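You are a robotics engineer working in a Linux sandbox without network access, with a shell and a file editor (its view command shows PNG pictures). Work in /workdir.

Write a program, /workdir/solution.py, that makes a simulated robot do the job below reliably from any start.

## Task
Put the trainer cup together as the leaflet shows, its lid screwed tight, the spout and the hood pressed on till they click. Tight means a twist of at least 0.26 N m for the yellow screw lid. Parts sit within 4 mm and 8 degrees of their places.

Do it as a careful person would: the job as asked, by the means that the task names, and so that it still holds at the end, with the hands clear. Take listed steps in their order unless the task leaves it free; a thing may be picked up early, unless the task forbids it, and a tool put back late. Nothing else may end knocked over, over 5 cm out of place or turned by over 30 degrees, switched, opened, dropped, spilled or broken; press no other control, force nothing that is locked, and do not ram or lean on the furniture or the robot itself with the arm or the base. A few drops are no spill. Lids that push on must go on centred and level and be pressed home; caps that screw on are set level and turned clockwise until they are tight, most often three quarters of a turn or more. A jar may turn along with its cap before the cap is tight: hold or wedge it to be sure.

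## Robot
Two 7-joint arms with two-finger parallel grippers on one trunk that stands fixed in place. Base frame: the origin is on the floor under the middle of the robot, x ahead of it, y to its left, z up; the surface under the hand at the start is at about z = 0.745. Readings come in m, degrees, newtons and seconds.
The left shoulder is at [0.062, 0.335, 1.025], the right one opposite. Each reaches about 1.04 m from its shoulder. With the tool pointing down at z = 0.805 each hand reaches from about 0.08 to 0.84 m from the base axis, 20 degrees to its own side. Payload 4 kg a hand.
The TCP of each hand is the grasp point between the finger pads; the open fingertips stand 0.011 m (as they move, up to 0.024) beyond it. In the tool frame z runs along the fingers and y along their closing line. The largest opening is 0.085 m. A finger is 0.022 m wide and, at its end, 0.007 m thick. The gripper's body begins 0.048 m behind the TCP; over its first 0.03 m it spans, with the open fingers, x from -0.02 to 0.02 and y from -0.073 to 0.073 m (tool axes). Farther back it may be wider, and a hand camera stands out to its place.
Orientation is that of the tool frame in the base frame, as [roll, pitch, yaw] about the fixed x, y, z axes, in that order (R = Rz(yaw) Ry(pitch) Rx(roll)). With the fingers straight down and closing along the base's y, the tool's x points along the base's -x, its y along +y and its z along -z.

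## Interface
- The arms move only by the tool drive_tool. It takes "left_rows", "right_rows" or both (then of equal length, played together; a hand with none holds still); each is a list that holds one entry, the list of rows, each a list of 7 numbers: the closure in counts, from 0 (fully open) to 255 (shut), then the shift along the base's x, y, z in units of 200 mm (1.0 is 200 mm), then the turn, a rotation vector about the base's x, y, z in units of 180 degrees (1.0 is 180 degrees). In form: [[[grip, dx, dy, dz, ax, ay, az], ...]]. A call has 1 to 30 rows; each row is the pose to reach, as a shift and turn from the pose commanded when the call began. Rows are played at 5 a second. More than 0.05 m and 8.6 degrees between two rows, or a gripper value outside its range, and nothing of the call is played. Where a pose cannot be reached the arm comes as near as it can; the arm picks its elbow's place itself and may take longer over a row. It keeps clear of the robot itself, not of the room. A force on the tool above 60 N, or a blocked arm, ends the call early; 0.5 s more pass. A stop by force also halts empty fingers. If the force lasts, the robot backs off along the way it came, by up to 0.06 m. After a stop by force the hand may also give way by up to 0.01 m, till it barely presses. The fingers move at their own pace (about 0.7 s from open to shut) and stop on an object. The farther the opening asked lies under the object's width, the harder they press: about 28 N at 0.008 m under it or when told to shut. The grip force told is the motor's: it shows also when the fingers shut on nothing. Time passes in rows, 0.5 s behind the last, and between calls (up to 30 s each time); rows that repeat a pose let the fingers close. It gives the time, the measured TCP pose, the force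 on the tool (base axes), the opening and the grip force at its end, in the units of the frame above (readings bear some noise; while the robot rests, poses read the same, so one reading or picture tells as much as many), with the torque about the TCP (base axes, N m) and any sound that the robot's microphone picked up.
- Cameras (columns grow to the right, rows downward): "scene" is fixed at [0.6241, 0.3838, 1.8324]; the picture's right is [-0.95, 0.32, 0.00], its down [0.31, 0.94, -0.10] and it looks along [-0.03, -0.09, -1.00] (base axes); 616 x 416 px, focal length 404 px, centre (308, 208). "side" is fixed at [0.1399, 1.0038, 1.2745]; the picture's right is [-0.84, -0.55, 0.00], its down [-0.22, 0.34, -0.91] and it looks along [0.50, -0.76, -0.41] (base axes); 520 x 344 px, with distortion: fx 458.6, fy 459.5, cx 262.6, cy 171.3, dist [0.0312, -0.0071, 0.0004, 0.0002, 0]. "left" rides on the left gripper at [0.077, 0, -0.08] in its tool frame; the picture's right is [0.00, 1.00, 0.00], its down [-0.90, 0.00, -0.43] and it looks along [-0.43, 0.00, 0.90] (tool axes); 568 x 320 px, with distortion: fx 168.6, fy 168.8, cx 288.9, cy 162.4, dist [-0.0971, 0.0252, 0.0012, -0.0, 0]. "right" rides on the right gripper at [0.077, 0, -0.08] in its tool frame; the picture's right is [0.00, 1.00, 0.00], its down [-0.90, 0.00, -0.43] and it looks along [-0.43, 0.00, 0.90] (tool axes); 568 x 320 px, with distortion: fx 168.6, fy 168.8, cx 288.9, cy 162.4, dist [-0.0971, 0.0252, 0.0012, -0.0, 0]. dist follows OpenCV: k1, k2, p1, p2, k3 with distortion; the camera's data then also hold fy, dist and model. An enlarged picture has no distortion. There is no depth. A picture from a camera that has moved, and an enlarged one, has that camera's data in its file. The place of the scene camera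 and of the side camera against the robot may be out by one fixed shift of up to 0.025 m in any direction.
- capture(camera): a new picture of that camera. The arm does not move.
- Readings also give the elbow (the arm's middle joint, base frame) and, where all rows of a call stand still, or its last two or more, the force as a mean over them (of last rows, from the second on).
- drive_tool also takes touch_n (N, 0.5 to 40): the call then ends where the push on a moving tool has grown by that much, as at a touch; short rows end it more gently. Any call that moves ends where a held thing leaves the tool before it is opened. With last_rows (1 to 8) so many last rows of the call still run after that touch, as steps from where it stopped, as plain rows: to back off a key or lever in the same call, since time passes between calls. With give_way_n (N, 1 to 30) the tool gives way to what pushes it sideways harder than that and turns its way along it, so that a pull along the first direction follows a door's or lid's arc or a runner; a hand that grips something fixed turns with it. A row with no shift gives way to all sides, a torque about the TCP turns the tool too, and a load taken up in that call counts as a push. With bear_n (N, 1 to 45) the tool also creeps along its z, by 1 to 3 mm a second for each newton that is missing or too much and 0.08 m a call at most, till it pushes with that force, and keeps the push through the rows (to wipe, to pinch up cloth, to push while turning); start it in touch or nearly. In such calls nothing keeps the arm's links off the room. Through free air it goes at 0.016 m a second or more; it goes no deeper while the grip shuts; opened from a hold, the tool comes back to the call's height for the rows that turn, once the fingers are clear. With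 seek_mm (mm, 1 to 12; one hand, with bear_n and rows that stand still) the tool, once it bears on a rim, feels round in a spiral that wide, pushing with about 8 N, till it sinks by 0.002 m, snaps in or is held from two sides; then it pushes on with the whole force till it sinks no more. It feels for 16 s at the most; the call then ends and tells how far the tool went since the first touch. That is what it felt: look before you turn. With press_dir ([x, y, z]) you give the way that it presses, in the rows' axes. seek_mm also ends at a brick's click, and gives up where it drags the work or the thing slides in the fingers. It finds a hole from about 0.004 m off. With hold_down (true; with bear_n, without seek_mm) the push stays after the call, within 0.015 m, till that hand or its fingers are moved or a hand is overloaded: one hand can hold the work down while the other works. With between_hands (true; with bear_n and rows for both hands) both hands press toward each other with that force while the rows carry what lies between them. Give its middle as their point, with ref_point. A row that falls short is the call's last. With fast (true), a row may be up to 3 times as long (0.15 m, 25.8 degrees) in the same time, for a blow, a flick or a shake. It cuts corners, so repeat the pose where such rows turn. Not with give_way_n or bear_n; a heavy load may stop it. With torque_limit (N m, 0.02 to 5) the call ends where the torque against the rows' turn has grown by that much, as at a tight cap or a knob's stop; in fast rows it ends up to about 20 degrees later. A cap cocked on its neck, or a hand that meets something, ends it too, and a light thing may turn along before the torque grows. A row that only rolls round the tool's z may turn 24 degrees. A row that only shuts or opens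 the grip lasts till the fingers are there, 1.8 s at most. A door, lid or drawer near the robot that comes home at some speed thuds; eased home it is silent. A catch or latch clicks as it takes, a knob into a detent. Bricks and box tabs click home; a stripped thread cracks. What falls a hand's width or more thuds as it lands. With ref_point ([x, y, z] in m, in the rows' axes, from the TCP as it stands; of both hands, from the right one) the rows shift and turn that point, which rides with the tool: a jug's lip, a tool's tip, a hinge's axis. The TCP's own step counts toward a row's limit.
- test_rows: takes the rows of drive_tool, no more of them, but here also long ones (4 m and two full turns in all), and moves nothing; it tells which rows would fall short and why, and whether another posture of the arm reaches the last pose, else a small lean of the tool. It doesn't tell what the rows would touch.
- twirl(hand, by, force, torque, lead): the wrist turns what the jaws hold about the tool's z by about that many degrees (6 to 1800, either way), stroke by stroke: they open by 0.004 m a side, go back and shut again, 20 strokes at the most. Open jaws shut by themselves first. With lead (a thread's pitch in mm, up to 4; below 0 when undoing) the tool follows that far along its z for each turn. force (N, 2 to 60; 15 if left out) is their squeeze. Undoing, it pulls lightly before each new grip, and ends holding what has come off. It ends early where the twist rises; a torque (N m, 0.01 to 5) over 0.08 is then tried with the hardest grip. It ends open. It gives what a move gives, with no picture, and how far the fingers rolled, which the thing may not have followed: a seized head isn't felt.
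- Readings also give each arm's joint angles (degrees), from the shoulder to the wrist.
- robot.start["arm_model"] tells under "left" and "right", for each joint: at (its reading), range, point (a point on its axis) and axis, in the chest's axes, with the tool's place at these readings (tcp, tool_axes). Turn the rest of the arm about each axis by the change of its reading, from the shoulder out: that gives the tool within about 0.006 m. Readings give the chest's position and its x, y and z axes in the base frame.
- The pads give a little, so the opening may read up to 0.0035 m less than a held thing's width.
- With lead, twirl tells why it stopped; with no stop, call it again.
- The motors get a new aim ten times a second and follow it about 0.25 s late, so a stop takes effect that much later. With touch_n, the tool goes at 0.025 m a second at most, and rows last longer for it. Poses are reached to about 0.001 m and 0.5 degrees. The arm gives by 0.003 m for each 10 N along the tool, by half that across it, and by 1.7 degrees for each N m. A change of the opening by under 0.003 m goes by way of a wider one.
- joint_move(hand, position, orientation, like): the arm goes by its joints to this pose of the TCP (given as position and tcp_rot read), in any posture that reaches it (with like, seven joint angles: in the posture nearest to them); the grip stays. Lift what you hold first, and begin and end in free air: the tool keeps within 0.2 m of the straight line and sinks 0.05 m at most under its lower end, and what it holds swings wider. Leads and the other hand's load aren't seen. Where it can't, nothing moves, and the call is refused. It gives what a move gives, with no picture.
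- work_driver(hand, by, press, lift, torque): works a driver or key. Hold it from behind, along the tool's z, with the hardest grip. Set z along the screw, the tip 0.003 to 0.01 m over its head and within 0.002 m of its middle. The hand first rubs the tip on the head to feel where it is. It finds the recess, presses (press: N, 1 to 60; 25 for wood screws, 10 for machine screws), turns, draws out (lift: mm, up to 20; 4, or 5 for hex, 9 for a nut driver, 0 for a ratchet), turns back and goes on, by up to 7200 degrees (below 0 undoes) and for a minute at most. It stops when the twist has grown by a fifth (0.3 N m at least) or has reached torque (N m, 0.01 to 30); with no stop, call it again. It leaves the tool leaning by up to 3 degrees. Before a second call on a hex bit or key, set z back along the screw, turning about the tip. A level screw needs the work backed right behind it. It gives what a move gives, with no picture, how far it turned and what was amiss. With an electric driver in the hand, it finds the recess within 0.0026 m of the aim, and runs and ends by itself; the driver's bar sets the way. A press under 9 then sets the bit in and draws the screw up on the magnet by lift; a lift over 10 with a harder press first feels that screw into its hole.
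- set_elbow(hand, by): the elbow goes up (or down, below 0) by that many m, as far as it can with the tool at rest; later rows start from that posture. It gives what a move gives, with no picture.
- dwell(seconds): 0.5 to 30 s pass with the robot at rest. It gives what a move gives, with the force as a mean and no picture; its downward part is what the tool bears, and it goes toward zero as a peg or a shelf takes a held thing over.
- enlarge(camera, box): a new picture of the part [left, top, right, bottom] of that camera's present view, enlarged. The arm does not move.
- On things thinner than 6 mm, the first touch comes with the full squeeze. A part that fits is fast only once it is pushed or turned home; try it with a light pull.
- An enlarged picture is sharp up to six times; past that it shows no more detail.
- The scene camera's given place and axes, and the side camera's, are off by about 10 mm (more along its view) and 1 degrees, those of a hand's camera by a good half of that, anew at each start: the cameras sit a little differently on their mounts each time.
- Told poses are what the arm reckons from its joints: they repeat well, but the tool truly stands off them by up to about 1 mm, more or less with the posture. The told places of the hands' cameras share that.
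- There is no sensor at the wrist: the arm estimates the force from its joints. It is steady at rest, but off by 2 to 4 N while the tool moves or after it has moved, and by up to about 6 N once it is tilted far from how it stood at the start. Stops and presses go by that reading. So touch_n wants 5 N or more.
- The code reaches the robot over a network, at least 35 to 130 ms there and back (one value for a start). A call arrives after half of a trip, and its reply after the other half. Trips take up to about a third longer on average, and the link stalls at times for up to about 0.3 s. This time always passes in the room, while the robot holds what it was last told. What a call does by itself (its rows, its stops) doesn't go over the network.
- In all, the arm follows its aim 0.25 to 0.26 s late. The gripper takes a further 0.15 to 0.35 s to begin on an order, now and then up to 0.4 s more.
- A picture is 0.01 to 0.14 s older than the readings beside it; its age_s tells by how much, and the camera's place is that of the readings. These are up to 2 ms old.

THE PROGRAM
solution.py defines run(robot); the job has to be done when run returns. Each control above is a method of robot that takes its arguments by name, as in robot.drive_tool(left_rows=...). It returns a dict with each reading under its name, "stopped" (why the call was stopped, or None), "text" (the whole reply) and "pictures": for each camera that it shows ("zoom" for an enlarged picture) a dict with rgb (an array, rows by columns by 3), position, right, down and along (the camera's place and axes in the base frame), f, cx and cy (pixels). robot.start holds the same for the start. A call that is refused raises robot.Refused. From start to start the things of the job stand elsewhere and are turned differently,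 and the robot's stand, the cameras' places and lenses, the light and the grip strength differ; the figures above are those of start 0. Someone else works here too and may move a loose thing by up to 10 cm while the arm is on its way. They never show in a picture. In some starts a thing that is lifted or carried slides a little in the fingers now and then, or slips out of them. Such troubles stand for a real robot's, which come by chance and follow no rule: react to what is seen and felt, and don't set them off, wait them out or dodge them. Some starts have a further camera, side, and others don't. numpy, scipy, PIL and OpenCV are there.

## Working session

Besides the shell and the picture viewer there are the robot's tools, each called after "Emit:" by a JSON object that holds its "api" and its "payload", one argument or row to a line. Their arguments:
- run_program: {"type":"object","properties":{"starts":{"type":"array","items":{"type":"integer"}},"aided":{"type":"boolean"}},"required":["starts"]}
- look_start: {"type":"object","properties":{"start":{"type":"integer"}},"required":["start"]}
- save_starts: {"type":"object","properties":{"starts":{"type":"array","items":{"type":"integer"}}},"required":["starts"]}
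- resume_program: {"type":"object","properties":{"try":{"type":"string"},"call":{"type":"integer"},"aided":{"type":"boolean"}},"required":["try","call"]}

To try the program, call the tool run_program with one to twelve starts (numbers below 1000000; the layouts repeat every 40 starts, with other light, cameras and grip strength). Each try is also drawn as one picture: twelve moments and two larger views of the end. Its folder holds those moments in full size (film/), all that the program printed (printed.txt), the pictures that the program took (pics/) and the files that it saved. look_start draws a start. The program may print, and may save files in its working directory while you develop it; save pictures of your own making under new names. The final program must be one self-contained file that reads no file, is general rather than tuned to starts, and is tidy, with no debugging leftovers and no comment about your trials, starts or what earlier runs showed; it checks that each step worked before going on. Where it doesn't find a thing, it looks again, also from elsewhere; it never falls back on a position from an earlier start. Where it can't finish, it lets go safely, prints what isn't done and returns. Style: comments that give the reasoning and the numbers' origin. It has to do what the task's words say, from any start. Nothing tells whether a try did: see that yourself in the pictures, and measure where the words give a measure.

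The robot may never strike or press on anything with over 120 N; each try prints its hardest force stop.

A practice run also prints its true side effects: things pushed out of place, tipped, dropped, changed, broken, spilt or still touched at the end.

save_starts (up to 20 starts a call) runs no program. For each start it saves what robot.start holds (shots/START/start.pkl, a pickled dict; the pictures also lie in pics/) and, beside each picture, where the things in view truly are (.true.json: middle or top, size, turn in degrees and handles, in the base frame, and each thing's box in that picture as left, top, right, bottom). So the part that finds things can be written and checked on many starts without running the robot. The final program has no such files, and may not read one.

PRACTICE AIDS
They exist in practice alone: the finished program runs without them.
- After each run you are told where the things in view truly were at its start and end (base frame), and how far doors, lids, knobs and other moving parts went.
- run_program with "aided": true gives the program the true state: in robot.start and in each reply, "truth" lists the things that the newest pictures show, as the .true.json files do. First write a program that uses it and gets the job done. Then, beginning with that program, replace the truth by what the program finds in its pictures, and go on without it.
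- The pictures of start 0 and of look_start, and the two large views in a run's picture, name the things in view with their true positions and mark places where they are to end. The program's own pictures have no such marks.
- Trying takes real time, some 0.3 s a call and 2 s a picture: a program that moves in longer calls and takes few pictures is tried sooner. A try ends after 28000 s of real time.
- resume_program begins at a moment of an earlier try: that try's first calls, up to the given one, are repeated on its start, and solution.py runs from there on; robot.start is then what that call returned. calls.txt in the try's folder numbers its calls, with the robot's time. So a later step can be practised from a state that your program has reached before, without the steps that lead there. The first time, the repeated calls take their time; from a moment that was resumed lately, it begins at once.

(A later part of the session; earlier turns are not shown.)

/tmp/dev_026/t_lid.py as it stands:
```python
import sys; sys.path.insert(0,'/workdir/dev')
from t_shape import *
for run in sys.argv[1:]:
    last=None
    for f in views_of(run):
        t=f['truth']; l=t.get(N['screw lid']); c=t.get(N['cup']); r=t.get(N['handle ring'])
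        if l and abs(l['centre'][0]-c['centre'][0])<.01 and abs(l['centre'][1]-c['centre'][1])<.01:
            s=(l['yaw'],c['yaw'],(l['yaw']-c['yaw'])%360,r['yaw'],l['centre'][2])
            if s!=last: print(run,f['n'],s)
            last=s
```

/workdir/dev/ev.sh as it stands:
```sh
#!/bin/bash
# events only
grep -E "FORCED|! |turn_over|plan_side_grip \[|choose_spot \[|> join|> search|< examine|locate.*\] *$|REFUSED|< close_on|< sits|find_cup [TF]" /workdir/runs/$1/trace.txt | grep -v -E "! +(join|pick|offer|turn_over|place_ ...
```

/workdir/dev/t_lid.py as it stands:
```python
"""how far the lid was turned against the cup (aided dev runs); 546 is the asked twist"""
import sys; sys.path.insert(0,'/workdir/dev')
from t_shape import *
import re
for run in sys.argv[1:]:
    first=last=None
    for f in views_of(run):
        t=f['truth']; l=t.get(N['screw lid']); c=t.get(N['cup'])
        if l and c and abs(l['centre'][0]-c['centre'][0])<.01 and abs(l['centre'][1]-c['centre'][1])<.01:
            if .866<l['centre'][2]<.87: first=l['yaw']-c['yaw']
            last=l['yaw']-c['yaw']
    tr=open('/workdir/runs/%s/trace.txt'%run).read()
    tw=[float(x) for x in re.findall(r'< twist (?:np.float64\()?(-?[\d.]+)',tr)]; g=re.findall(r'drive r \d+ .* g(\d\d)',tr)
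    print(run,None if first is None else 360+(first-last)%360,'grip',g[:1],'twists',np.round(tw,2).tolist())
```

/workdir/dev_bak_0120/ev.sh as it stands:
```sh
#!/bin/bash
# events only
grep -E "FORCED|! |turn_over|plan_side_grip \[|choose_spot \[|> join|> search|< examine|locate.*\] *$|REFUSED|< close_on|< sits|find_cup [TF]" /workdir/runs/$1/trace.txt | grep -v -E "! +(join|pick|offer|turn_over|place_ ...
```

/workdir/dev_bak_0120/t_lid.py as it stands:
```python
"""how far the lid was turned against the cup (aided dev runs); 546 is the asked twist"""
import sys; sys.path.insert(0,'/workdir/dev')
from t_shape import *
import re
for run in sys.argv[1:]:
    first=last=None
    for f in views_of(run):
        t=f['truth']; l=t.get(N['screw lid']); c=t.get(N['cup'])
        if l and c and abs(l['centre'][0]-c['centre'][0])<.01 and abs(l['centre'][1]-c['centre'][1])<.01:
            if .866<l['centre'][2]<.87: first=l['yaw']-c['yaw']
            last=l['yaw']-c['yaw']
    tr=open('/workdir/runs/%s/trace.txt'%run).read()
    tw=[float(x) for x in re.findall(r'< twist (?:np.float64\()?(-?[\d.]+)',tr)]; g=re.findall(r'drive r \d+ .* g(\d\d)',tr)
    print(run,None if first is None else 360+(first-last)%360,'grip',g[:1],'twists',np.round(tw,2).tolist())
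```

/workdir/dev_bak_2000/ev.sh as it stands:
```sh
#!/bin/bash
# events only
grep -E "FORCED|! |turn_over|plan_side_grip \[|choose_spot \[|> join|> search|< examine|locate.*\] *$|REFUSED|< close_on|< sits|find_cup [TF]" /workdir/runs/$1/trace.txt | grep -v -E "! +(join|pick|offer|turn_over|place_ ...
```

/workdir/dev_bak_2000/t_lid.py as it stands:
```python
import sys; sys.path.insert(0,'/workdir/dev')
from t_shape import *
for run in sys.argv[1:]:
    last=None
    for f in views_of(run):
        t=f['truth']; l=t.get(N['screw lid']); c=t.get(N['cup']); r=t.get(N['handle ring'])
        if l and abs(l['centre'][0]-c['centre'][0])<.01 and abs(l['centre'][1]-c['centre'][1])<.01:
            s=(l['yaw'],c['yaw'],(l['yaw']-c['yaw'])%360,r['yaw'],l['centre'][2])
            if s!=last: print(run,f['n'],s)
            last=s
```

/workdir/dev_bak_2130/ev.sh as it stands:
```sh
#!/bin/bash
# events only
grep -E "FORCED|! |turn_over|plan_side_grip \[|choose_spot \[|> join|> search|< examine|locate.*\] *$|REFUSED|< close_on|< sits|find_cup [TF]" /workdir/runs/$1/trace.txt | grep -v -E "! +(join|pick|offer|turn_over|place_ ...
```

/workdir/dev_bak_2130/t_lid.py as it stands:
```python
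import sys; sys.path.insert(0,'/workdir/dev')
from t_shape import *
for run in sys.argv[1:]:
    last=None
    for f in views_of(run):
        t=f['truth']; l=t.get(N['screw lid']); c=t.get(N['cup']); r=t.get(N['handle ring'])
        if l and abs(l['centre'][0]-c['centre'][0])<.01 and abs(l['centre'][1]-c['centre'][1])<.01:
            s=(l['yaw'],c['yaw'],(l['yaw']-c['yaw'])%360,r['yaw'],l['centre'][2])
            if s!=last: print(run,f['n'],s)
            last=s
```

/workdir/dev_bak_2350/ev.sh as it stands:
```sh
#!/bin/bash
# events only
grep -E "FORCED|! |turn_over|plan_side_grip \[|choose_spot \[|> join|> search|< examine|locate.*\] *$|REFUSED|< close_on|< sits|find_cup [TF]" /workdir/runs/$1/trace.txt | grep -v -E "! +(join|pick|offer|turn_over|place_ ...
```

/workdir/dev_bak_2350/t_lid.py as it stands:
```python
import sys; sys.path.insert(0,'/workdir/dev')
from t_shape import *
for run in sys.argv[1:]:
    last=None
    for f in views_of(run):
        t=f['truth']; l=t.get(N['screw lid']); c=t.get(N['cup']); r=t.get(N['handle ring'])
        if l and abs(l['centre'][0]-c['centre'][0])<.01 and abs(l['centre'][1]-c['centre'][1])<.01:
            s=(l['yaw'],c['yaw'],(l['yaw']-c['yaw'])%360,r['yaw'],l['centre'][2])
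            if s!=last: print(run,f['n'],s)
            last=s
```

Emit:
{"api": "run_program", "payload": {
  "starts": [151,152,153,154,155,156,157,158,159,160,161,162],
  "aided": true
}}

```text
start 151: the program ran to its end; ended at 476 s after 288 calls; force stops 0; side effects: none; picture: runs/045_start151/film.png
truly, at the start (base frame, m): blue trainer cup middle [0.599, 0.177, 0.799], turned 170.0 degrees; orange handle ring middle [0.522, 0.474, 0.775], turned 24.0 degrees; green fruit basket middle [0.685, 0.587, 0.777], turned -179.0 degrees; white inner straw middle [0.692, 0.384, 0.813], turned 83.0 degrees; pink seal ring middle [0.558, -0.125, 0.751], turned -69.0 degrees; yellow screw lid middle [0.631, 0.054, 0.771], turned 173.0 degrees; teal spout middle [0.801, -0.066, 0.763], turned 61.0 degrees; purple hood middle [0.692, -0.036, 0.772], turned 45.0 degrees; cream tray middle [0.653, 0.434, 0.764], turned -97.0 degrees; white tray middle [0.661, 0.015, 0.751], turned -90.0 degrees
truly, at the end (base frame, m): blue trainer cup middle [0.391, 0.208, 0.799], turned -2.0 degrees; orange handle ring middle [0.39, 0.208, 0.809], turned -1.0 degrees; green fruit basket middle [0.391, 0.208, 0.83], turned 155.0 degrees; white inner straw middle [0.392, 0.208, 0.817], turned 75.0 degrees; pink seal ring middle [0.391, 0.208, 0.862], turned -25.0 degrees; yellow screw lid middle [0.391, 0.208, 0.862], turned 5.0 degrees; teal spout middle [0.391, 0.208, 0.89], turned 90.0 degrees; purple hood middle [0.391, 0.208, 0.895], turned 76.0 degrees; cream tray middle [0.653, 0.434, 0.764], turned -97.0 degrees
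While putting on the hood: the left arm fell short.
The trainer cup is together.
real 907 cpu 22

start 152: the program ran to its end; ended at 492 s after 322 calls; force stops 0; side effects: none; picture: runs/045_start152/film.png
truly, at the start (base frame, m): blue trainer cup middle [0.584, 0.266, 0.799], turned 91.0 degrees; orange handle ring middle [0.415, 0.401, 0.775], turned -161.0 degrees; green fruit basket middle [0.577, 0.631, 0.777], turned -10.0 degrees; white inner straw middle [0.606, 0.45, 0.813], turned 90.0 degrees; pink seal ring middle [0.594, 0.04, 0.755], turned 142.0 degrees; yellow screw lid middle [0.469, 0.247, 0.767], turned -179.0 degrees; teal spout middle [0.513, 0.319, 0.763], turned -57.0 degrees; purple hood middle [0.568, -0.058, 0.768], turned -156.0 degrees; cream tray middle [0.561, 0.495, 0.764], turned -90.0 degrees; white tray middle [0.554, 0.077, 0.751], turned -84.0 degrees
truly, at the end (base frame, m): blue trainer cup middle [0.288, 0.21, 0.799], turned -13.0 degrees; orange handle ring middle [0.288, 0.21, 0.809], turned 168.0 degrees; green fruit basket middle [0.288, 0.21, 0.83], turned -60.0 degrees; white inner straw middle [0.288, 0.211, 0.817], turned 65.0 degrees; pink seal ring middle [0.288, 0.21, 0.862], turned 147.0 degrees; yellow screw lid middle [0.288, 0.21, 0.862], turned -11.0 degrees; teal spout middle [0.288, 0.21, 0.89], turned -56.0 degrees; purple hood middle [0.288, 0.21, 0.895], turned -121.0 degrees; cream tray middle [0.561, 0.495, 0.764], turned -90.0 degrees; trainer cup leaflet middle [0.797, 0.256, 0.878], turned -90.0 degrees; white tray middle [0.554, 0.077, 0.751], turned -84.0 degrees
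While standing the cup: the left hand was stopped in row 9 (left hand): the held thing left the tool; the commanded pose is now the measured one.
The trainer cup is together.
real 995 cpu 26

start 153: the program ran to its end; ended at 501 s after 317 calls; force stops 0; side effects: none; picture: runs/045_start153/film.png
truly, at the start (base frame, m): blue trainer cup middle [0.569, 0.265, 0.799], turned 10.0 degrees; orange handle ring middle [0.512, 0.606, 0.775], turned 149.0 degrees; green fruit basket middle [0.551, 0.365, 0.777], turned 52.0 degrees; white inner straw middle [0.683, 0.515, 0.813], turned 81.0 degrees; pink seal ring middle [0.577, 0.159, 0.755], turned 66.0 degrees; yellow screw lid middle [0.506, 0.059, 0.767], turned 110.0 degrees; teal spout middle [0.639, 0.152, 0.767], turned -80.0 degrees; purple hood middle [0.79, 0.028, 0.768], turned 75.0 degrees; cream tray middle [0.645, 0.567, 0.764], turned -99.0 degrees; white tray middle [0.657, 0.109, 0.751], turned -93.0 degrees
truly, at the end (base frame, m): blue trainer cup middle [0.373, 0.207, 0.799], turned -12.0 degrees; orange handle ring middle [0.373, 0.207, 0.809], turned 168.0 degrees; green fruit basket middle [0.374, 0.207, 0.83], turned 37.0 degrees; white inner straw middle [0.373, 0.207, 0.817], turned 53.0 degrees; pink seal ring middle [0.374, 0.207, 0.862], turned 61.0 degrees; yellow screw lid middle [0.373, 0.207, 0.862], turned -60.0 degrees; teal spout middle [0.373, 0.207, 0.89], turned -54.0 degrees; purple hood middle [0.373, 0.207, 0.895], turned 98.0 degrees; cream tray middle [0.645, 0.567, 0.764], turned -99.0 degrees; white tray middle [0.657, 0.109, 0.751], turned -93.0 degrees
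The trainer cup is together.
real 1063 cpu 25

start 154: the program ran to its end; ended at 492 s after 299 calls; force stops 0; side effects: none; picture: runs/045_start154/film.png
truly, at the start (base frame, m): blue trainer cup middle [0.685, 0.245, 0.799], turned -145.0 degrees; orange handle ring middle [0.591, 0.379, 0.775], turned 77.0 degrees; green fruit basket middle [0.641, 0.573, 0.777], turned 76.0 degrees; white inner straw middle [0.706, 0.4, 0.813], turned 90.0 degrees; pink seal ring middle [0.517, 0.067, 0.751], turned 66.0 degrees; yellow screw lid middle [0.553, 0.174, 0.767], turned -59.0 degrees; teal spout middle [0.579, 0.251, 0.763], turned 34.0 degrees; purple hood middle [0.77, -0.117, 0.768], turned -12.0 degrees; white tray middle [0.661, 0.015, 0.751], turned -90.0 degrees; cream tray middle [0.661, 0.445, 0.764], turned -90.0 degrees
truly, at the end (base frame, m): blue trainer cup middle [0.381, 0.208, 0.799], turned -1.0 degrees; orange handle ring middle [0.381, 0.208, 0.809], turned -1.0 degrees; green fruit basket middle [0.382, 0.207, 0.83], turned 50.0 degrees; white inner straw middle [0.381, 0.207, 0.817], turned 81.0 degrees; pink seal ring middle [0.382, 0.208, 0.862], turned 73.0 degrees; yellow screw lid middle [0.381, 0.208, 0.862], turned 131.0 degrees; teal spout middle [0.381, 0.208, 0.89], turned 43.0 degrees; purple hood middle [0.381, 0.208, 0.895], turned 35.0 degrees; cream tray middle [0.661, 0.445, 0.764], turned -90.0 degrees
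While putting on the seal ring: the seal ring has left the fingers.
The trainer cup is together.
real 964 cpu 24

start 155: the program ran to its end; ended at 481 s after 292 calls; force stops 0; side effects: none; picture: runs/045_start155/film.png
truly, at the start (base frame, m): blue trainer cup middle [0.44, 0.34, 0.799], turned -121.0 degrees; orange handle ring middle [0.574, 0.305, 0.773], turned 85.0 degrees; green fruit basket middle [0.621, 0.557, 0.78], turned 81.0 degrees; white inner straw middle [0.606, 0.45, 0.813], turned 90.0 degrees; pink seal ring middle [0.693, 0.014, 0.754], turned -22.0 degrees; yellow screw lid middle [0.615, 0.201, 0.767], turned -6.0 degrees; teal spout middle [0.493, 0.202, 0.763], turned 161.0 degrees; purple hood middle [0.543, 0.128, 0.772], turned 92.0 degrees; white tray middle [0.563, 0.063, 0.751], turned -89.0 degrees; cream tray middle [0.561, 0.495, 0.764], turned -90.0 degrees
truly, at the end (base frame, m): blue trainer cup middle [0.279, 0.209, 0.799], turned -15.0 degrees; orange handle ring middle [0.28, 0.209, 0.809], turned 165.0 degrees; green fruit basket middle [0.28, 0.209, 0.83], turned 41.0 degrees; white inner straw middle [0.28, 0.209, 0.817], turned 62.0 degrees; pink seal ring middle [0.279, 0.209, 0.862], turned 133.0 degrees; yellow screw lid middle [0.279, 0.209, 0.862], turned 160.0 degrees; teal spout middle [0.279, 0.209, 0.89], turned 163.0 degrees; purple hood middle [0.279, 0.209, 0.895], turned 115.0 degrees; cream tray middle [0.561, 0.495, 0.764], turned -90.0 degrees; trainer cup leaflet middle [0.794, 0.28, 0.878], turned -90.0 degrees
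The trainer cup is together.
real 1002 cpu 23

start 156: the program ran to its end; ended at 450 s after 286 calls; force stops 0; side effects: none; picture: runs/045_start156/film.png
truly, at the start (base frame, m): blue trainer cup middle [0.678, 0.314, 0.799], turned 127.0 degrees; orange handle ring middle [0.671, 0.622, 0.775], turned 111.0 degrees; green fruit basket middle [0.425, 0.537, 0.777], turned 16.0 degrees; white inner straw middle [0.659, 0.512, 0.813], turned 88.0 degrees; pink seal ring middle [0.513, 0.078, 0.756], turned 156.0 degrees; yellow screw lid middle [0.5, 0.354, 0.767], turned -64.0 degrees; teal spout middle [0.489, 0.228, 0.763], turned -80.0 degrees; purple hood middle [0.624, 0.064, 0.772], turned -174.0 degrees; white tray middle [0.599, 0.09, 0.751], turned -90.0 degrees; cream tray middle [0.615, 0.558, 0.764], turned -92.0 degrees
truly, at the end (base frame, m): blue trainer cup middle [0.339, 0.207, 0.799], turned -6.0 degrees; orange handle ring middle [0.339, 0.207, 0.809], turned -5.0 degrees; green fruit basket middle [0.339, 0.208, 0.83], turned -20.0 degrees; white inner straw middle [0.339, 0.208, 0.817], turned 64.0 degrees; pink seal ring middle [0.34, 0.208, 0.862], turned -123.0 degrees; yellow screw lid middle [0.339, 0.207, 0.862], turned 96.0 degrees; teal spout middle [0.339, 0.207, 0.89], turned -67.0 degrees; purple hood middle [0.339, 0.207, 0.895], turned -148.0 degrees; cream tray middle [0.615, 0.558, 0.764], turned -92.0 degrees; trainer cup leaflet middle [0.843, 0.331, 0.878], turned -91.0 degrees; white tray middle [0.599, 0.09, 0.751], turned -90.0 degrees
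The trainer cup is together.
real 939 cpu 20

start 157: the program ran to its end; ended at 428 s after 284 calls; force stops 0; side effects: none; picture: runs/045_start157/film.png
truly, at the start (base frame, m): blue trainer cup middle [0.556, 0.412, 0.799], turned 59.0 degrees; orange handle ring middle [0.552, 0.639, 0.777], turned 136.0 degrees; green fruit basket middle [0.389, 0.43, 0.777], turned -142.0 degrees; white inner straw middle [0.606, 0.55, 0.813], turned 90.0 degrees; pink seal ring middle [0.412, 0.186, 0.751], turned 94.0 degrees; yellow screw lid middle [0.518, 0.145, 0.771], turned 90.0 degrees; teal spout middle [0.702, 0.079, 0.763], turned 7.0 degrees; purple hood middle [0.613, 0.145, 0.772], turned 90.0 degrees; cream tray middle [0.561, 0.595, 0.764], turned -90.0 degrees; white tray middle [0.568, 0.19, 0.751], turned -90.0 degrees
truly, at the end (base frame, m): blue trainer cup middle [0.274, 0.215, 0.799], turned -9.0 degrees; orange handle ring middle [0.274, 0.215, 0.809], turned 172.0 degrees; green fruit basket middle [0.274, 0.215, 0.83], turned -172.0 degrees; white inner straw middle [0.274, 0.216, 0.817], turned 56.0 degrees; pink seal ring middle [0.274, 0.215, 0.862], turned 101.0 degrees; yellow screw lid middle [0.274, 0.215, 0.862], turned -93.0 degrees; teal spout middle [0.274, 0.215, 0.89], turned 28.0 degrees; purple hood middle [0.274, 0.215, 0.895], turned 109.0 degrees; cream tray middle [0.561, 0.595, 0.764], turned -90.0 degrees; white tray middle [0.568, 0.19, 0.751], turned -90.0 degrees; trainer cup leaflet middle [0.794, 0.38, 0.878], turned -90.0 degrees
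The trainer cup is together.
real 966 cpu 21

start 158: the program ran to its end; ended at 427 s after 282 calls; force stops 0; side effects: none; picture: runs/045_start158/film.png
truly, at the start (base frame, m): blue trainer cup middle [0.709, 0.22, 0.799], turned 169.0 degrees; orange handle ring middle [0.602, 0.545, 0.775], turned -26.0 degrees; green fruit basket middle [0.627, 0.26, 0.777], turned -173.0 degrees; white inner straw middle [0.752, 0.475, 0.813], turned 102.0 degrees; pink seal ring middle [0.763, 0.341, 0.751], turned 2.0 degrees; yellow screw lid middle [0.675, 0.017, 0.771], turned 117.0 degrees; teal spout middle [0.8, 0.265, 0.763], turned 55.0 degrees; purple hood middle [0.715, 0.131, 0.772], turned -24.0 degrees; cream tray middle [0.699, 0.509, 0.764], turned -78.0 degrees
truly, at the end (base frame, m): blue trainer cup middle [0.435, 0.209, 0.799], turned -3.0 degrees; orange handle ring middle [0.435, 0.208, 0.809], turned -3.0 degrees; green fruit basket middle [0.435, 0.209, 0.83], turned -170.0 degrees; white inner straw middle [0.434, 0.208, 0.817], turned 87.0 degrees; pink seal ring middle [0.434, 0.208, 0.862], turned -4.0 degrees; yellow screw lid middle [0.435, 0.209, 0.862], turned -50.0 degrees; teal spout middle [0.435, 0.209, 0.89], turned 61.0 degrees; purple hood middle [0.435, 0.209, 0.895], turned -7.0 degrees; cream tray middle [0.699, 0.509, 0.764], turned -78.0 degrees
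The trainer cup is together.
real 939 cpu 23

start 159: the program ran to its end; ended at 465 s after 290 calls; force stops 0; side effects: none; picture: runs/045_start159/film.png
truly, at the start (base frame, m): blue trainer cup middle [0.555, 0.339, 0.799], turned 150.0 degrees; orange handle ring middle [0.437, 0.309, 0.773], turned -89.0 degrees; green fruit basket middle [0.465, 0.584, 0.78], turned 85.0 degrees; white inner straw middle [0.584, 0.544, 0.813], turned 118.0 degrees; pink seal ring middle [0.642, 0.318, 0.751], turned 8.0 degrees; yellow screw lid middle [0.559, 0.068, 0.771], turned 3.0 degrees; teal spout middle [0.636, 0.389, 0.763], turned -1.0 degrees; purple hood middle [0.645, 0.057, 0.772], turned -26.0 degrees; white tray middle [0.562, 0.113, 0.751], turned -84.0 degrees; cream tray middle [0.523, 0.562, 0.764], turned -62.0 degrees; trainer cup leaflet middle [0.794, 0.33, 0.878], turned -90.0 degrees
truly, at the end (base frame, m): blue trainer cup middle [0.284, 0.211, 0.799], turned -5.0 degrees; orange handle ring middle [0.284, 0.21, 0.809], turned -5.0 degrees; green fruit basket middle [0.285, 0.21, 0.83], turned 51.0 degrees; white inner straw middle [0.284, 0.21, 0.817], turned 94.0 degrees; pink seal ring middle [0.285, 0.211, 0.862], turned 6.0 degrees; yellow screw lid middle [0.284, 0.211, 0.862], turned -163.0 degrees; teal spout middle [0.284, 0.211, 0.89], turned -23.0 degrees; purple hood middle [0.284, 0.211, 0.895], turned -1.0 degrees; cream tray middle [0.523, 0.562, 0.764], turned -62.0 degrees; trainer cup leaflet middle [0.794, 0.33, 0.878], turned -90.0 degrees; white tray middle [0.562, 0.113, 0.751], turned -84.0 degrees
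While standing the cup: the left hand was stopped in row 9 (left hand): the held thing left the tool; the commanded pose is now the measured one.
The trainer cup is together.
real 1011 cpu 26

start 160: the program ran to its end; ended at 447 s after 283 calls; force stops 0; side effects: none; picture: runs/045_start160/film.png
truly, at the start (base frame, m): blue trainer cup middle [0.581, 0.261, 0.799], turned -79.0 degrees; orange handle ring middle [0.518, 0.459, 0.775], turned -159.0 degrees; green fruit basket middle [0.692, 0.628, 0.777], turned 35.0 degrees; white inner straw middle [0.701, 0.46, 0.813], turned 96.0 degrees; pink seal ring middle [0.739, 0.307, 0.751], turned -123.0 degrees; yellow screw lid middle [0.568, -0.068, 0.767], turned -116.0 degrees; teal spout middle [0.545, 0.191, 0.763], turned -129.0 degrees; purple hood middle [0.76, -0.07, 0.768], turned -130.0 degrees; cream tray middle [0.652, 0.5, 0.764], turned -84.0 degrees
truly, at the end (base frame, m): blue trainer cup middle [0.39, 0.209, 0.799], turned -15.0 degrees; orange handle ring middle [0.39, 0.208, 0.809], turned 166.0 degrees; green fruit basket middle [0.389, 0.209, 0.83], turned -5.0 degrees; white inner straw middle [0.389, 0.209, 0.817], turned 70.0 degrees; pink seal ring middle [0.388, 0.209, 0.862], turned -139.0 degrees; yellow screw lid middle [0.39, 0.209, 0.862], turned 74.0 degrees; teal spout middle [0.39, 0.209, 0.89], turned -112.0 degrees; purple hood middle [0.39, 0.209, 0.895], turned -101.0 degrees; cream tray middle [0.652, 0.5, 0.764], turned -84.0 degrees
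The trainer cup is together.
real 1002 cpu 21

start 161: the program ran to its end; ended at 776 s after 404 calls; force stops 0; side effects: none; picture: runs/045_start161/film.png
truly, at the start (base frame, m): blue trainer cup middle [0.5, 0.177, 0.799], turned 129.0 degrees; orange handle ring middle [0.449, 0.526, 0.775], turned 132.0 degrees; green fruit basket middle [0.431, 0.314, 0.777], turned -128.0 degrees; white inner straw middle [0.579, 0.424, 0.813], turned 77.0 degrees; pink seal ring middle [0.43, 0.0, 0.753], turned 15.0 degrees; yellow screw lid middle [0.553, -0.116, 0.767], turned 50.0 degrees; teal spout middle [0.417, 0.15, 0.763], turned 75.0 degrees; purple hood middle [0.606, -0.03, 0.772], turned 90.0 degrees; white tray middle [0.561, 0.015, 0.751], turned -90.0 degrees; cream tray middle [0.545, 0.478, 0.764], turned -103.0 degrees
truly, at the end (base frame, m): blue trainer cup middle [0.279, 0.198, 0.799], turned -13.0 degrees; orange handle ring middle [0.279, 0.198, 0.809], turned 167.0 degrees; green fruit basket middle [0.279, 0.198, 0.83], turned -135.0 degrees; white inner straw middle [0.279, 0.199, 0.817], turned 53.0 degrees; pink seal ring middle [0.279, 0.198, 0.862], turned 93.0 degrees; yellow screw lid middle [0.279, 0.198, 0.862], turned -112.0 degrees; teal spout middle [0.279, 0.198, 0.89], turned 102.0 degrees; purple hood middle [0.279, 0.198, 0.895], turned 123.0 degrees; cream tray middle [0.545, 0.478, 0.764], turned -103.0 degrees; trainer cup leaflet middle [0.794, 0.23, 0.878], turned -90.0 degrees
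While finding the parts: the straw is nowhere to be seen.
The trainer cup is together.
real 1356 cpu 99

start 162: the program ran to its end; ended at 577 s after 356 calls; force stops 0; side effects: none; picture: runs/045_start162/film.png
truly, at the start (base frame, m): blue trainer cup middle [0.562, 0.276, 0.799], turned -11.0 degrees; orange handle ring middle [0.504, 0.573, 0.775], turned 115.0 degrees; green fruit basket middle [0.714, 0.681, 0.777], turned 154.0 degrees; white inner straw middle [0.656, 0.5, 0.813], turned 90.0 degrees; pink seal ring middle [0.67, 0.331, 0.751], turned -55.0 degrees; yellow screw lid middle [0.519, 0.375, 0.767], turned -75.0 degrees; teal spout middle [0.606, -0.02, 0.763], turned -133.0 degrees; purple hood middle [0.552, 0.054, 0.772], turned 65.0 degrees; cream tray middle [0.611, 0.545, 0.764], turned -90.0 degrees; white tray middle [0.611, 0.115, 0.751], turned -90.0 degrees
truly, at the end (base frame, m): blue trainer cup middle [0.337, 0.209, 0.799], turned -14.0 degrees; orange handle ring middle [0.339, 0.209, 0.809], turned 167.0 degrees; green fruit basket middle [0.338, 0.209, 0.83], turned 110.0 degrees; white inner straw middle [0.337, 0.21, 0.817], turned 57.0 degrees; pink seal ring middle [0.338, 0.21, 0.862], turned -73.0 degrees; yellow screw lid middle [0.337, 0.209, 0.862], turned 83.0 degrees; teal spout middle [0.337, 0.209, 0.89], turned -109.0 degrees; purple hood middle [0.337, 0.209, 0.895], turned 95.0 degrees; cream tray middle [0.611, 0.545, 0.764], turned -90.0 degrees; trainer cup leaflet middle [0.836, 0.315, 0.878], turned -90.0 degrees; white tray middle [0.611, 0.115, 0.751], turned -90.0 degrees
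While putting on the screw lid: the left hand was stopped in row 8 (left hand): the held thing left the tool; the commanded pose is now the measured one.
The trainer cup is together.
real 1106 cpu 35
```

```bash
cd /workdir; python3 dev/t_lid.py $(for r in $(seq 151 162); do echo 045_start$r; done) | cut -c1-150; echo; grep -B7 -A3 "fell short" runs/045_start151/trace.txt | sed -e 's/  */ /g' -e 's/\[ /[/g' | cut -c1-170 | head -16; echo; grep -E "locate straw|search|examine|nowhere|FIT [1-4] " runs/045_start161/trace.txt | sed -e 's/  */ /g' -e 's/\[ /[/g' | cut -c1-170 | head -40
```

```text
045_start151 550.0 grip ['23'] twists [0.07, 0.02, -0.05, 0.04, 0.21, 0.54, 0.55]
045_start152 552.0 grip ['33'] twists [0.01, -0.05, -0.09, 0.0, 0.1, 0.33, 0.5, 0.17, 0.69, 0.43]
045_start153 552.0 grip ['23'] twists [0.0, -0.0, -0.03, -0.06, 0.14, 0.23, 0.28, 0.5, 0.46, 0.48, 0.56]
045_start154 553.0 grip ['40'] twists [0.0, -0.03, 0.1, -0.06, 0.07, 0.31, 0.63, 0.76]
045_start155 553.0 grip ['42'] twists [-0.11, -0.04, -0.09, -0.21, 0.14, 0.39, 0.39, 0.31, 0.43, 0.68]
045_start156 552.0 grip ['37'] twists [-0.05, -0.07, -0.18, -0.01, 0.14, 0.14, 0.2, 0.11, 0.62, 0.47]
045_start157 554.0 grip ['42'] twists [-0.03, 0.07, 0.02, 0.06, 0.07, 0.16, 0.2, 0.58, 0.41, 0.56, 1.0]
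045_start158 552.0 grip ['38'] twists [0.02, 0.01, 0.15, 0.09, 0.25, 0.37, 0.17, 0.56, 0.75]
045_start159 551.0 grip ['31'] twists [-0.26, -0.15, -0.23, -0.24, 0.13, 0.22, 0.7]
045_start160 554.0 grip ['38'] twists [0.21, 0.13, 0.05, 0.08, 0.31, 0.43, 0.72, 0.53, 0.49, 0.67, 1.01]
045_start161 554.0 grip ['41'] twists [-0.08, -0.06, -0.06, -0.11, -0.03, 0.3, 0.24, 0.46, 0.42, 0.72]
045_start162 553.0 grip ['32'] twists [0.02, 0.1, 0.03, 0.1, 0.09, 0.34, 0.25, -0.07, 0.47, 0.41, 0.32, 0.57, 0.89]

 393.0 #248 > pick hood
 393.0 #248 > stand_up hood
 393.0 #248 > plan_grip hood
 393.0 #248 < plan_grip [692. -35. 784.] b-30 t10
 393.0 #248 > plan_grip hood
 393.0 #248 < plan_grip [692. -35. 784.] b-30 t10
 397.4 #249 . drive l 18 [599.8 40.5 887.2] o67.2 g0 F [0.4 1.2 0.8] q [176 -72 90 73 78 90 -48] ['left hand out of reach, approached as far as the arm can: row 12 (row 1
 397.4 #249 ! pick Trouble('the left arm fell short')
 397.4 #249 ! join Trouble('the left arm fell short')
 397.4 #249 > recover
 397.4 #249 > withdraw
 398.7 #250 . drive l 3 [601.7 42.8 907.6] o67.2 g0 F [-1.4 0.1 -0.4] q [175 -70 91 72 75 90 -47] 

 25.5 #14 FIT 1 cu0.68 cu0.88 cu0.74 cu0.73 cu0.93 cu0.95 ri0.80 ri0.79 ri0.87 ri0.86 ba0.80 ba0.58 ba0.87 ba0.85 ba0.89 ri0.65 ri0.53 ri0.65 ri0.84 ri0.86 ri0.88 li0.57 
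 25.5 #14 locate straw 0.00 [0. 0. 0.] lean 0 err[-579. -424. -748.5] tilt 0.0/0 
 25.5 #14 > search straw
 52.2 #29 locate straw 0.58 [704.6 148. 756.7] lean 90 err[125.5 -340.5 -55.9] tilt 89.7/0 [0.579, 0.424, 0.813]
 52.2 #29 > examine straw [704.5 83.5 757.1]
 81.4 #37 locate straw 0.00 [704.6 148. 756.7] lean 90 err[125.5 -340.5 -55.9] tilt 89.7/0 [0.579, 0.424, 0.813]
 81.4 #37 locate straw 0.58 [409.2 -0.9 757.8] lean 90 err[-135.2 -370.4 -55.1] tilt 90.0/0 [0.579, 0.424, 0.813]
 81.4 #37 > examine straw [443.8 53.6 757.9]
 103.1 #45 locate straw 0.00 [409.2 -0.9 757.8] lean 90 err[-135.2 -370.4 -55.1] tilt 90.0/0 [0.579, 0.424, 0.813]
 123.4 #57 locate straw 0.67 [583.3 426.2 749.1] lean 1 err[3.4 1.4 0.6] tilt 1.1/0 [0.579, 0.424, 0.813]
 123.4 #57 > examine straw [582.4 425.4 813.6]
 148.9 #65 locate straw 0.00 [583.3 426.2 749.1] lean 1 err[3.4 1.4 0.6] tilt 1.1/0 [0.579, 0.424, 0.813]
 148.9 #65 locate straw 0.00 [583.3 426.2 749.1] lean 1 err[3.4 1.4 0.6] tilt 1.1/0 [0.579, 0.424, 0.813]
 148.9 #65 ! search Trouble('the straw is nowhere to be seen')
 148.9 #65 ! explore Trouble('the straw is nowhere to be seen')
 174.1 #82 FIT 2 cu0.67 cu0.85 cu0.67 cu0.70 cu0.93 cu0.93 ri0.78 ri0.80 ri0.90 ri0.89 ba0.70 ba0.58 ba0.87 ba0.84 ba0.74 ri0.61 ri0.52 ri0.74 ri0.82 ri0.89 ri0.88 li0.57
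 182.3 #85 FIT 3 cu0.93
 186.3 #88 FIT 4 cu0.88
 283.9 #150 > search straw
 303.8 #158 locate straw 0.00 [0. 0. 0.] lean 0 err[-579. -424. -748.5] tilt 0.0/0 [0.579, 0.424, 0.813]
 303.8 #158 locate straw 0.00 [0. 0. 0.] lean 0 err[-579. -424. -748.5] tilt 0.0/0 [0.579, 0.424, 0.813]
 303.8 #158 > examine straw [278.5 197.5 817. ]
 322.1 #166 locate straw 0.00 [0. 0. 0.] lean 0 err[-579. -424. -748.5] tilt 0.0/0 [0.579, 0.424, 0.813]
 343.1 #181 locate straw 0.79 [579.7 425.3 749. ] lean 1 err[0.9 1.9 0.5] tilt 0.6/0 [0.579, 0.424, 0.813]
 343.1 #181 > examine straw [579.9 425.9 813.5]
 369.4 #189 locate straw 0.63 [579.9 425.2 749. ] lean 0 err[0.7 1.3 0.5] tilt 0.2/0 [0.579, 0.424, 0.813]
```

```bash
cd /workdir && grep -B9 -A22 "offer Trouble" runs/045_start154/trace.txt | grep -v "cam \[" | sed -e 's/  */ /g' -e 's/\[ /[/g' | cut -c1-200 | head -14;  W=150 dev/ev.sh 045_start154 | awk '/join seal/{p=1} p' | head -14
```

```text
 214.8 #124 . drive l 4 [381. 208.3 917.7] o46.8 g32 F [-0.7 1.6 -0.5] q [17 16 -8 114 6 52 -28] 
 214.8 #126 FIT 30 ri0.98 ri0.97 cu0.90 0.2s
 214.8 #126 seal ring [380.6 210.7 889.3] lean 1.6 err[-0.4 1.5 0.3] tilt 1.6/3 held [0.8 0.5 18.3] [-0.4 -1.9]
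 214.8 #126 cup [379.3 210.6 745. ] lean 0.0 err[-0.7 0.6 0. ] tilt 0.0/0 yaw 0.9/2.0 
 216.2 #127 . drive l 3 [379.9 208.7 919.1] o46.8 g32 F [-0.7 -0.5 0.7] q [16 15 -8 115 5 51 -26] 
 217.8 #128 . drive l 8 {'touch_n': 6} [379.9 208.2 900.6] o37.5 g0 F [-0.3 1.1 -1.6] q [16 17 -8 117 5 48 -27] stopped in row 6 (left hand): the held thing left the tool; the commanded pose is now th
 217.8 #128 ! offer Trouble('the seal ring has left the fingers')
 217.8 #128 ! join Trouble('the seal ring has left the fingers')
 217.8 #128 > recover
 217.8 #128 > withdraw
 219.0 #129 . drive l 3 [379.6 208.3 920.9] o37.5 g0 F [-1.6 0.7 -0.3] q [16 15 -8 115 5 52 -26] 
 220.1 #130 . drive l 3 [379. 208.2 1040.5] o37.5 g0 F [-2.1 -0.4 -1.2] q [15 7 -8 101 3 74 -24] 
 222.1 #131 . joint l 0 [480. 400.2 1039.6] o37.5 g0 F [-0.6 -0.2 0.3] q [-7 17 4 88 -1 76 1] 
 222.1 #131 > park_right
 177.8 #108 > join seal ring
 197.8 #118 < close_on True
 238.0 #139 < find_cup False
 238.0 #139 > join seal ring
 238.0 #139 > search seal ring
 244.9 #145 locate seal ring 0.00 [380.5 208.4 745. ] lean 0 err[0.5 -1.6 -111. ] tilt 0.2/0 [0.38, 0.21, 0.862]
 244.9 #145 locate seal ring 0.00 [380.5 208.4 745. ] lean 0 err[0.5 -1.6 -111. ] tilt 0.2/0 [0.38, 0.21, 0.862]
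 257.4 #153 locate seal ring 0.82 [380. 210.7 856.9] lean 2 err[-0.1 0.5 0.9] tilt 2.1/0 [0.38, 0.21, 0.862]
 277.7 #161 < sits True
 277.7 #161 > join screw lid
 287.5 #169 < close_on True
 300.7 #182 < sits True
 415.2 #249 < sits True
 415.2 #249 > join spout
```

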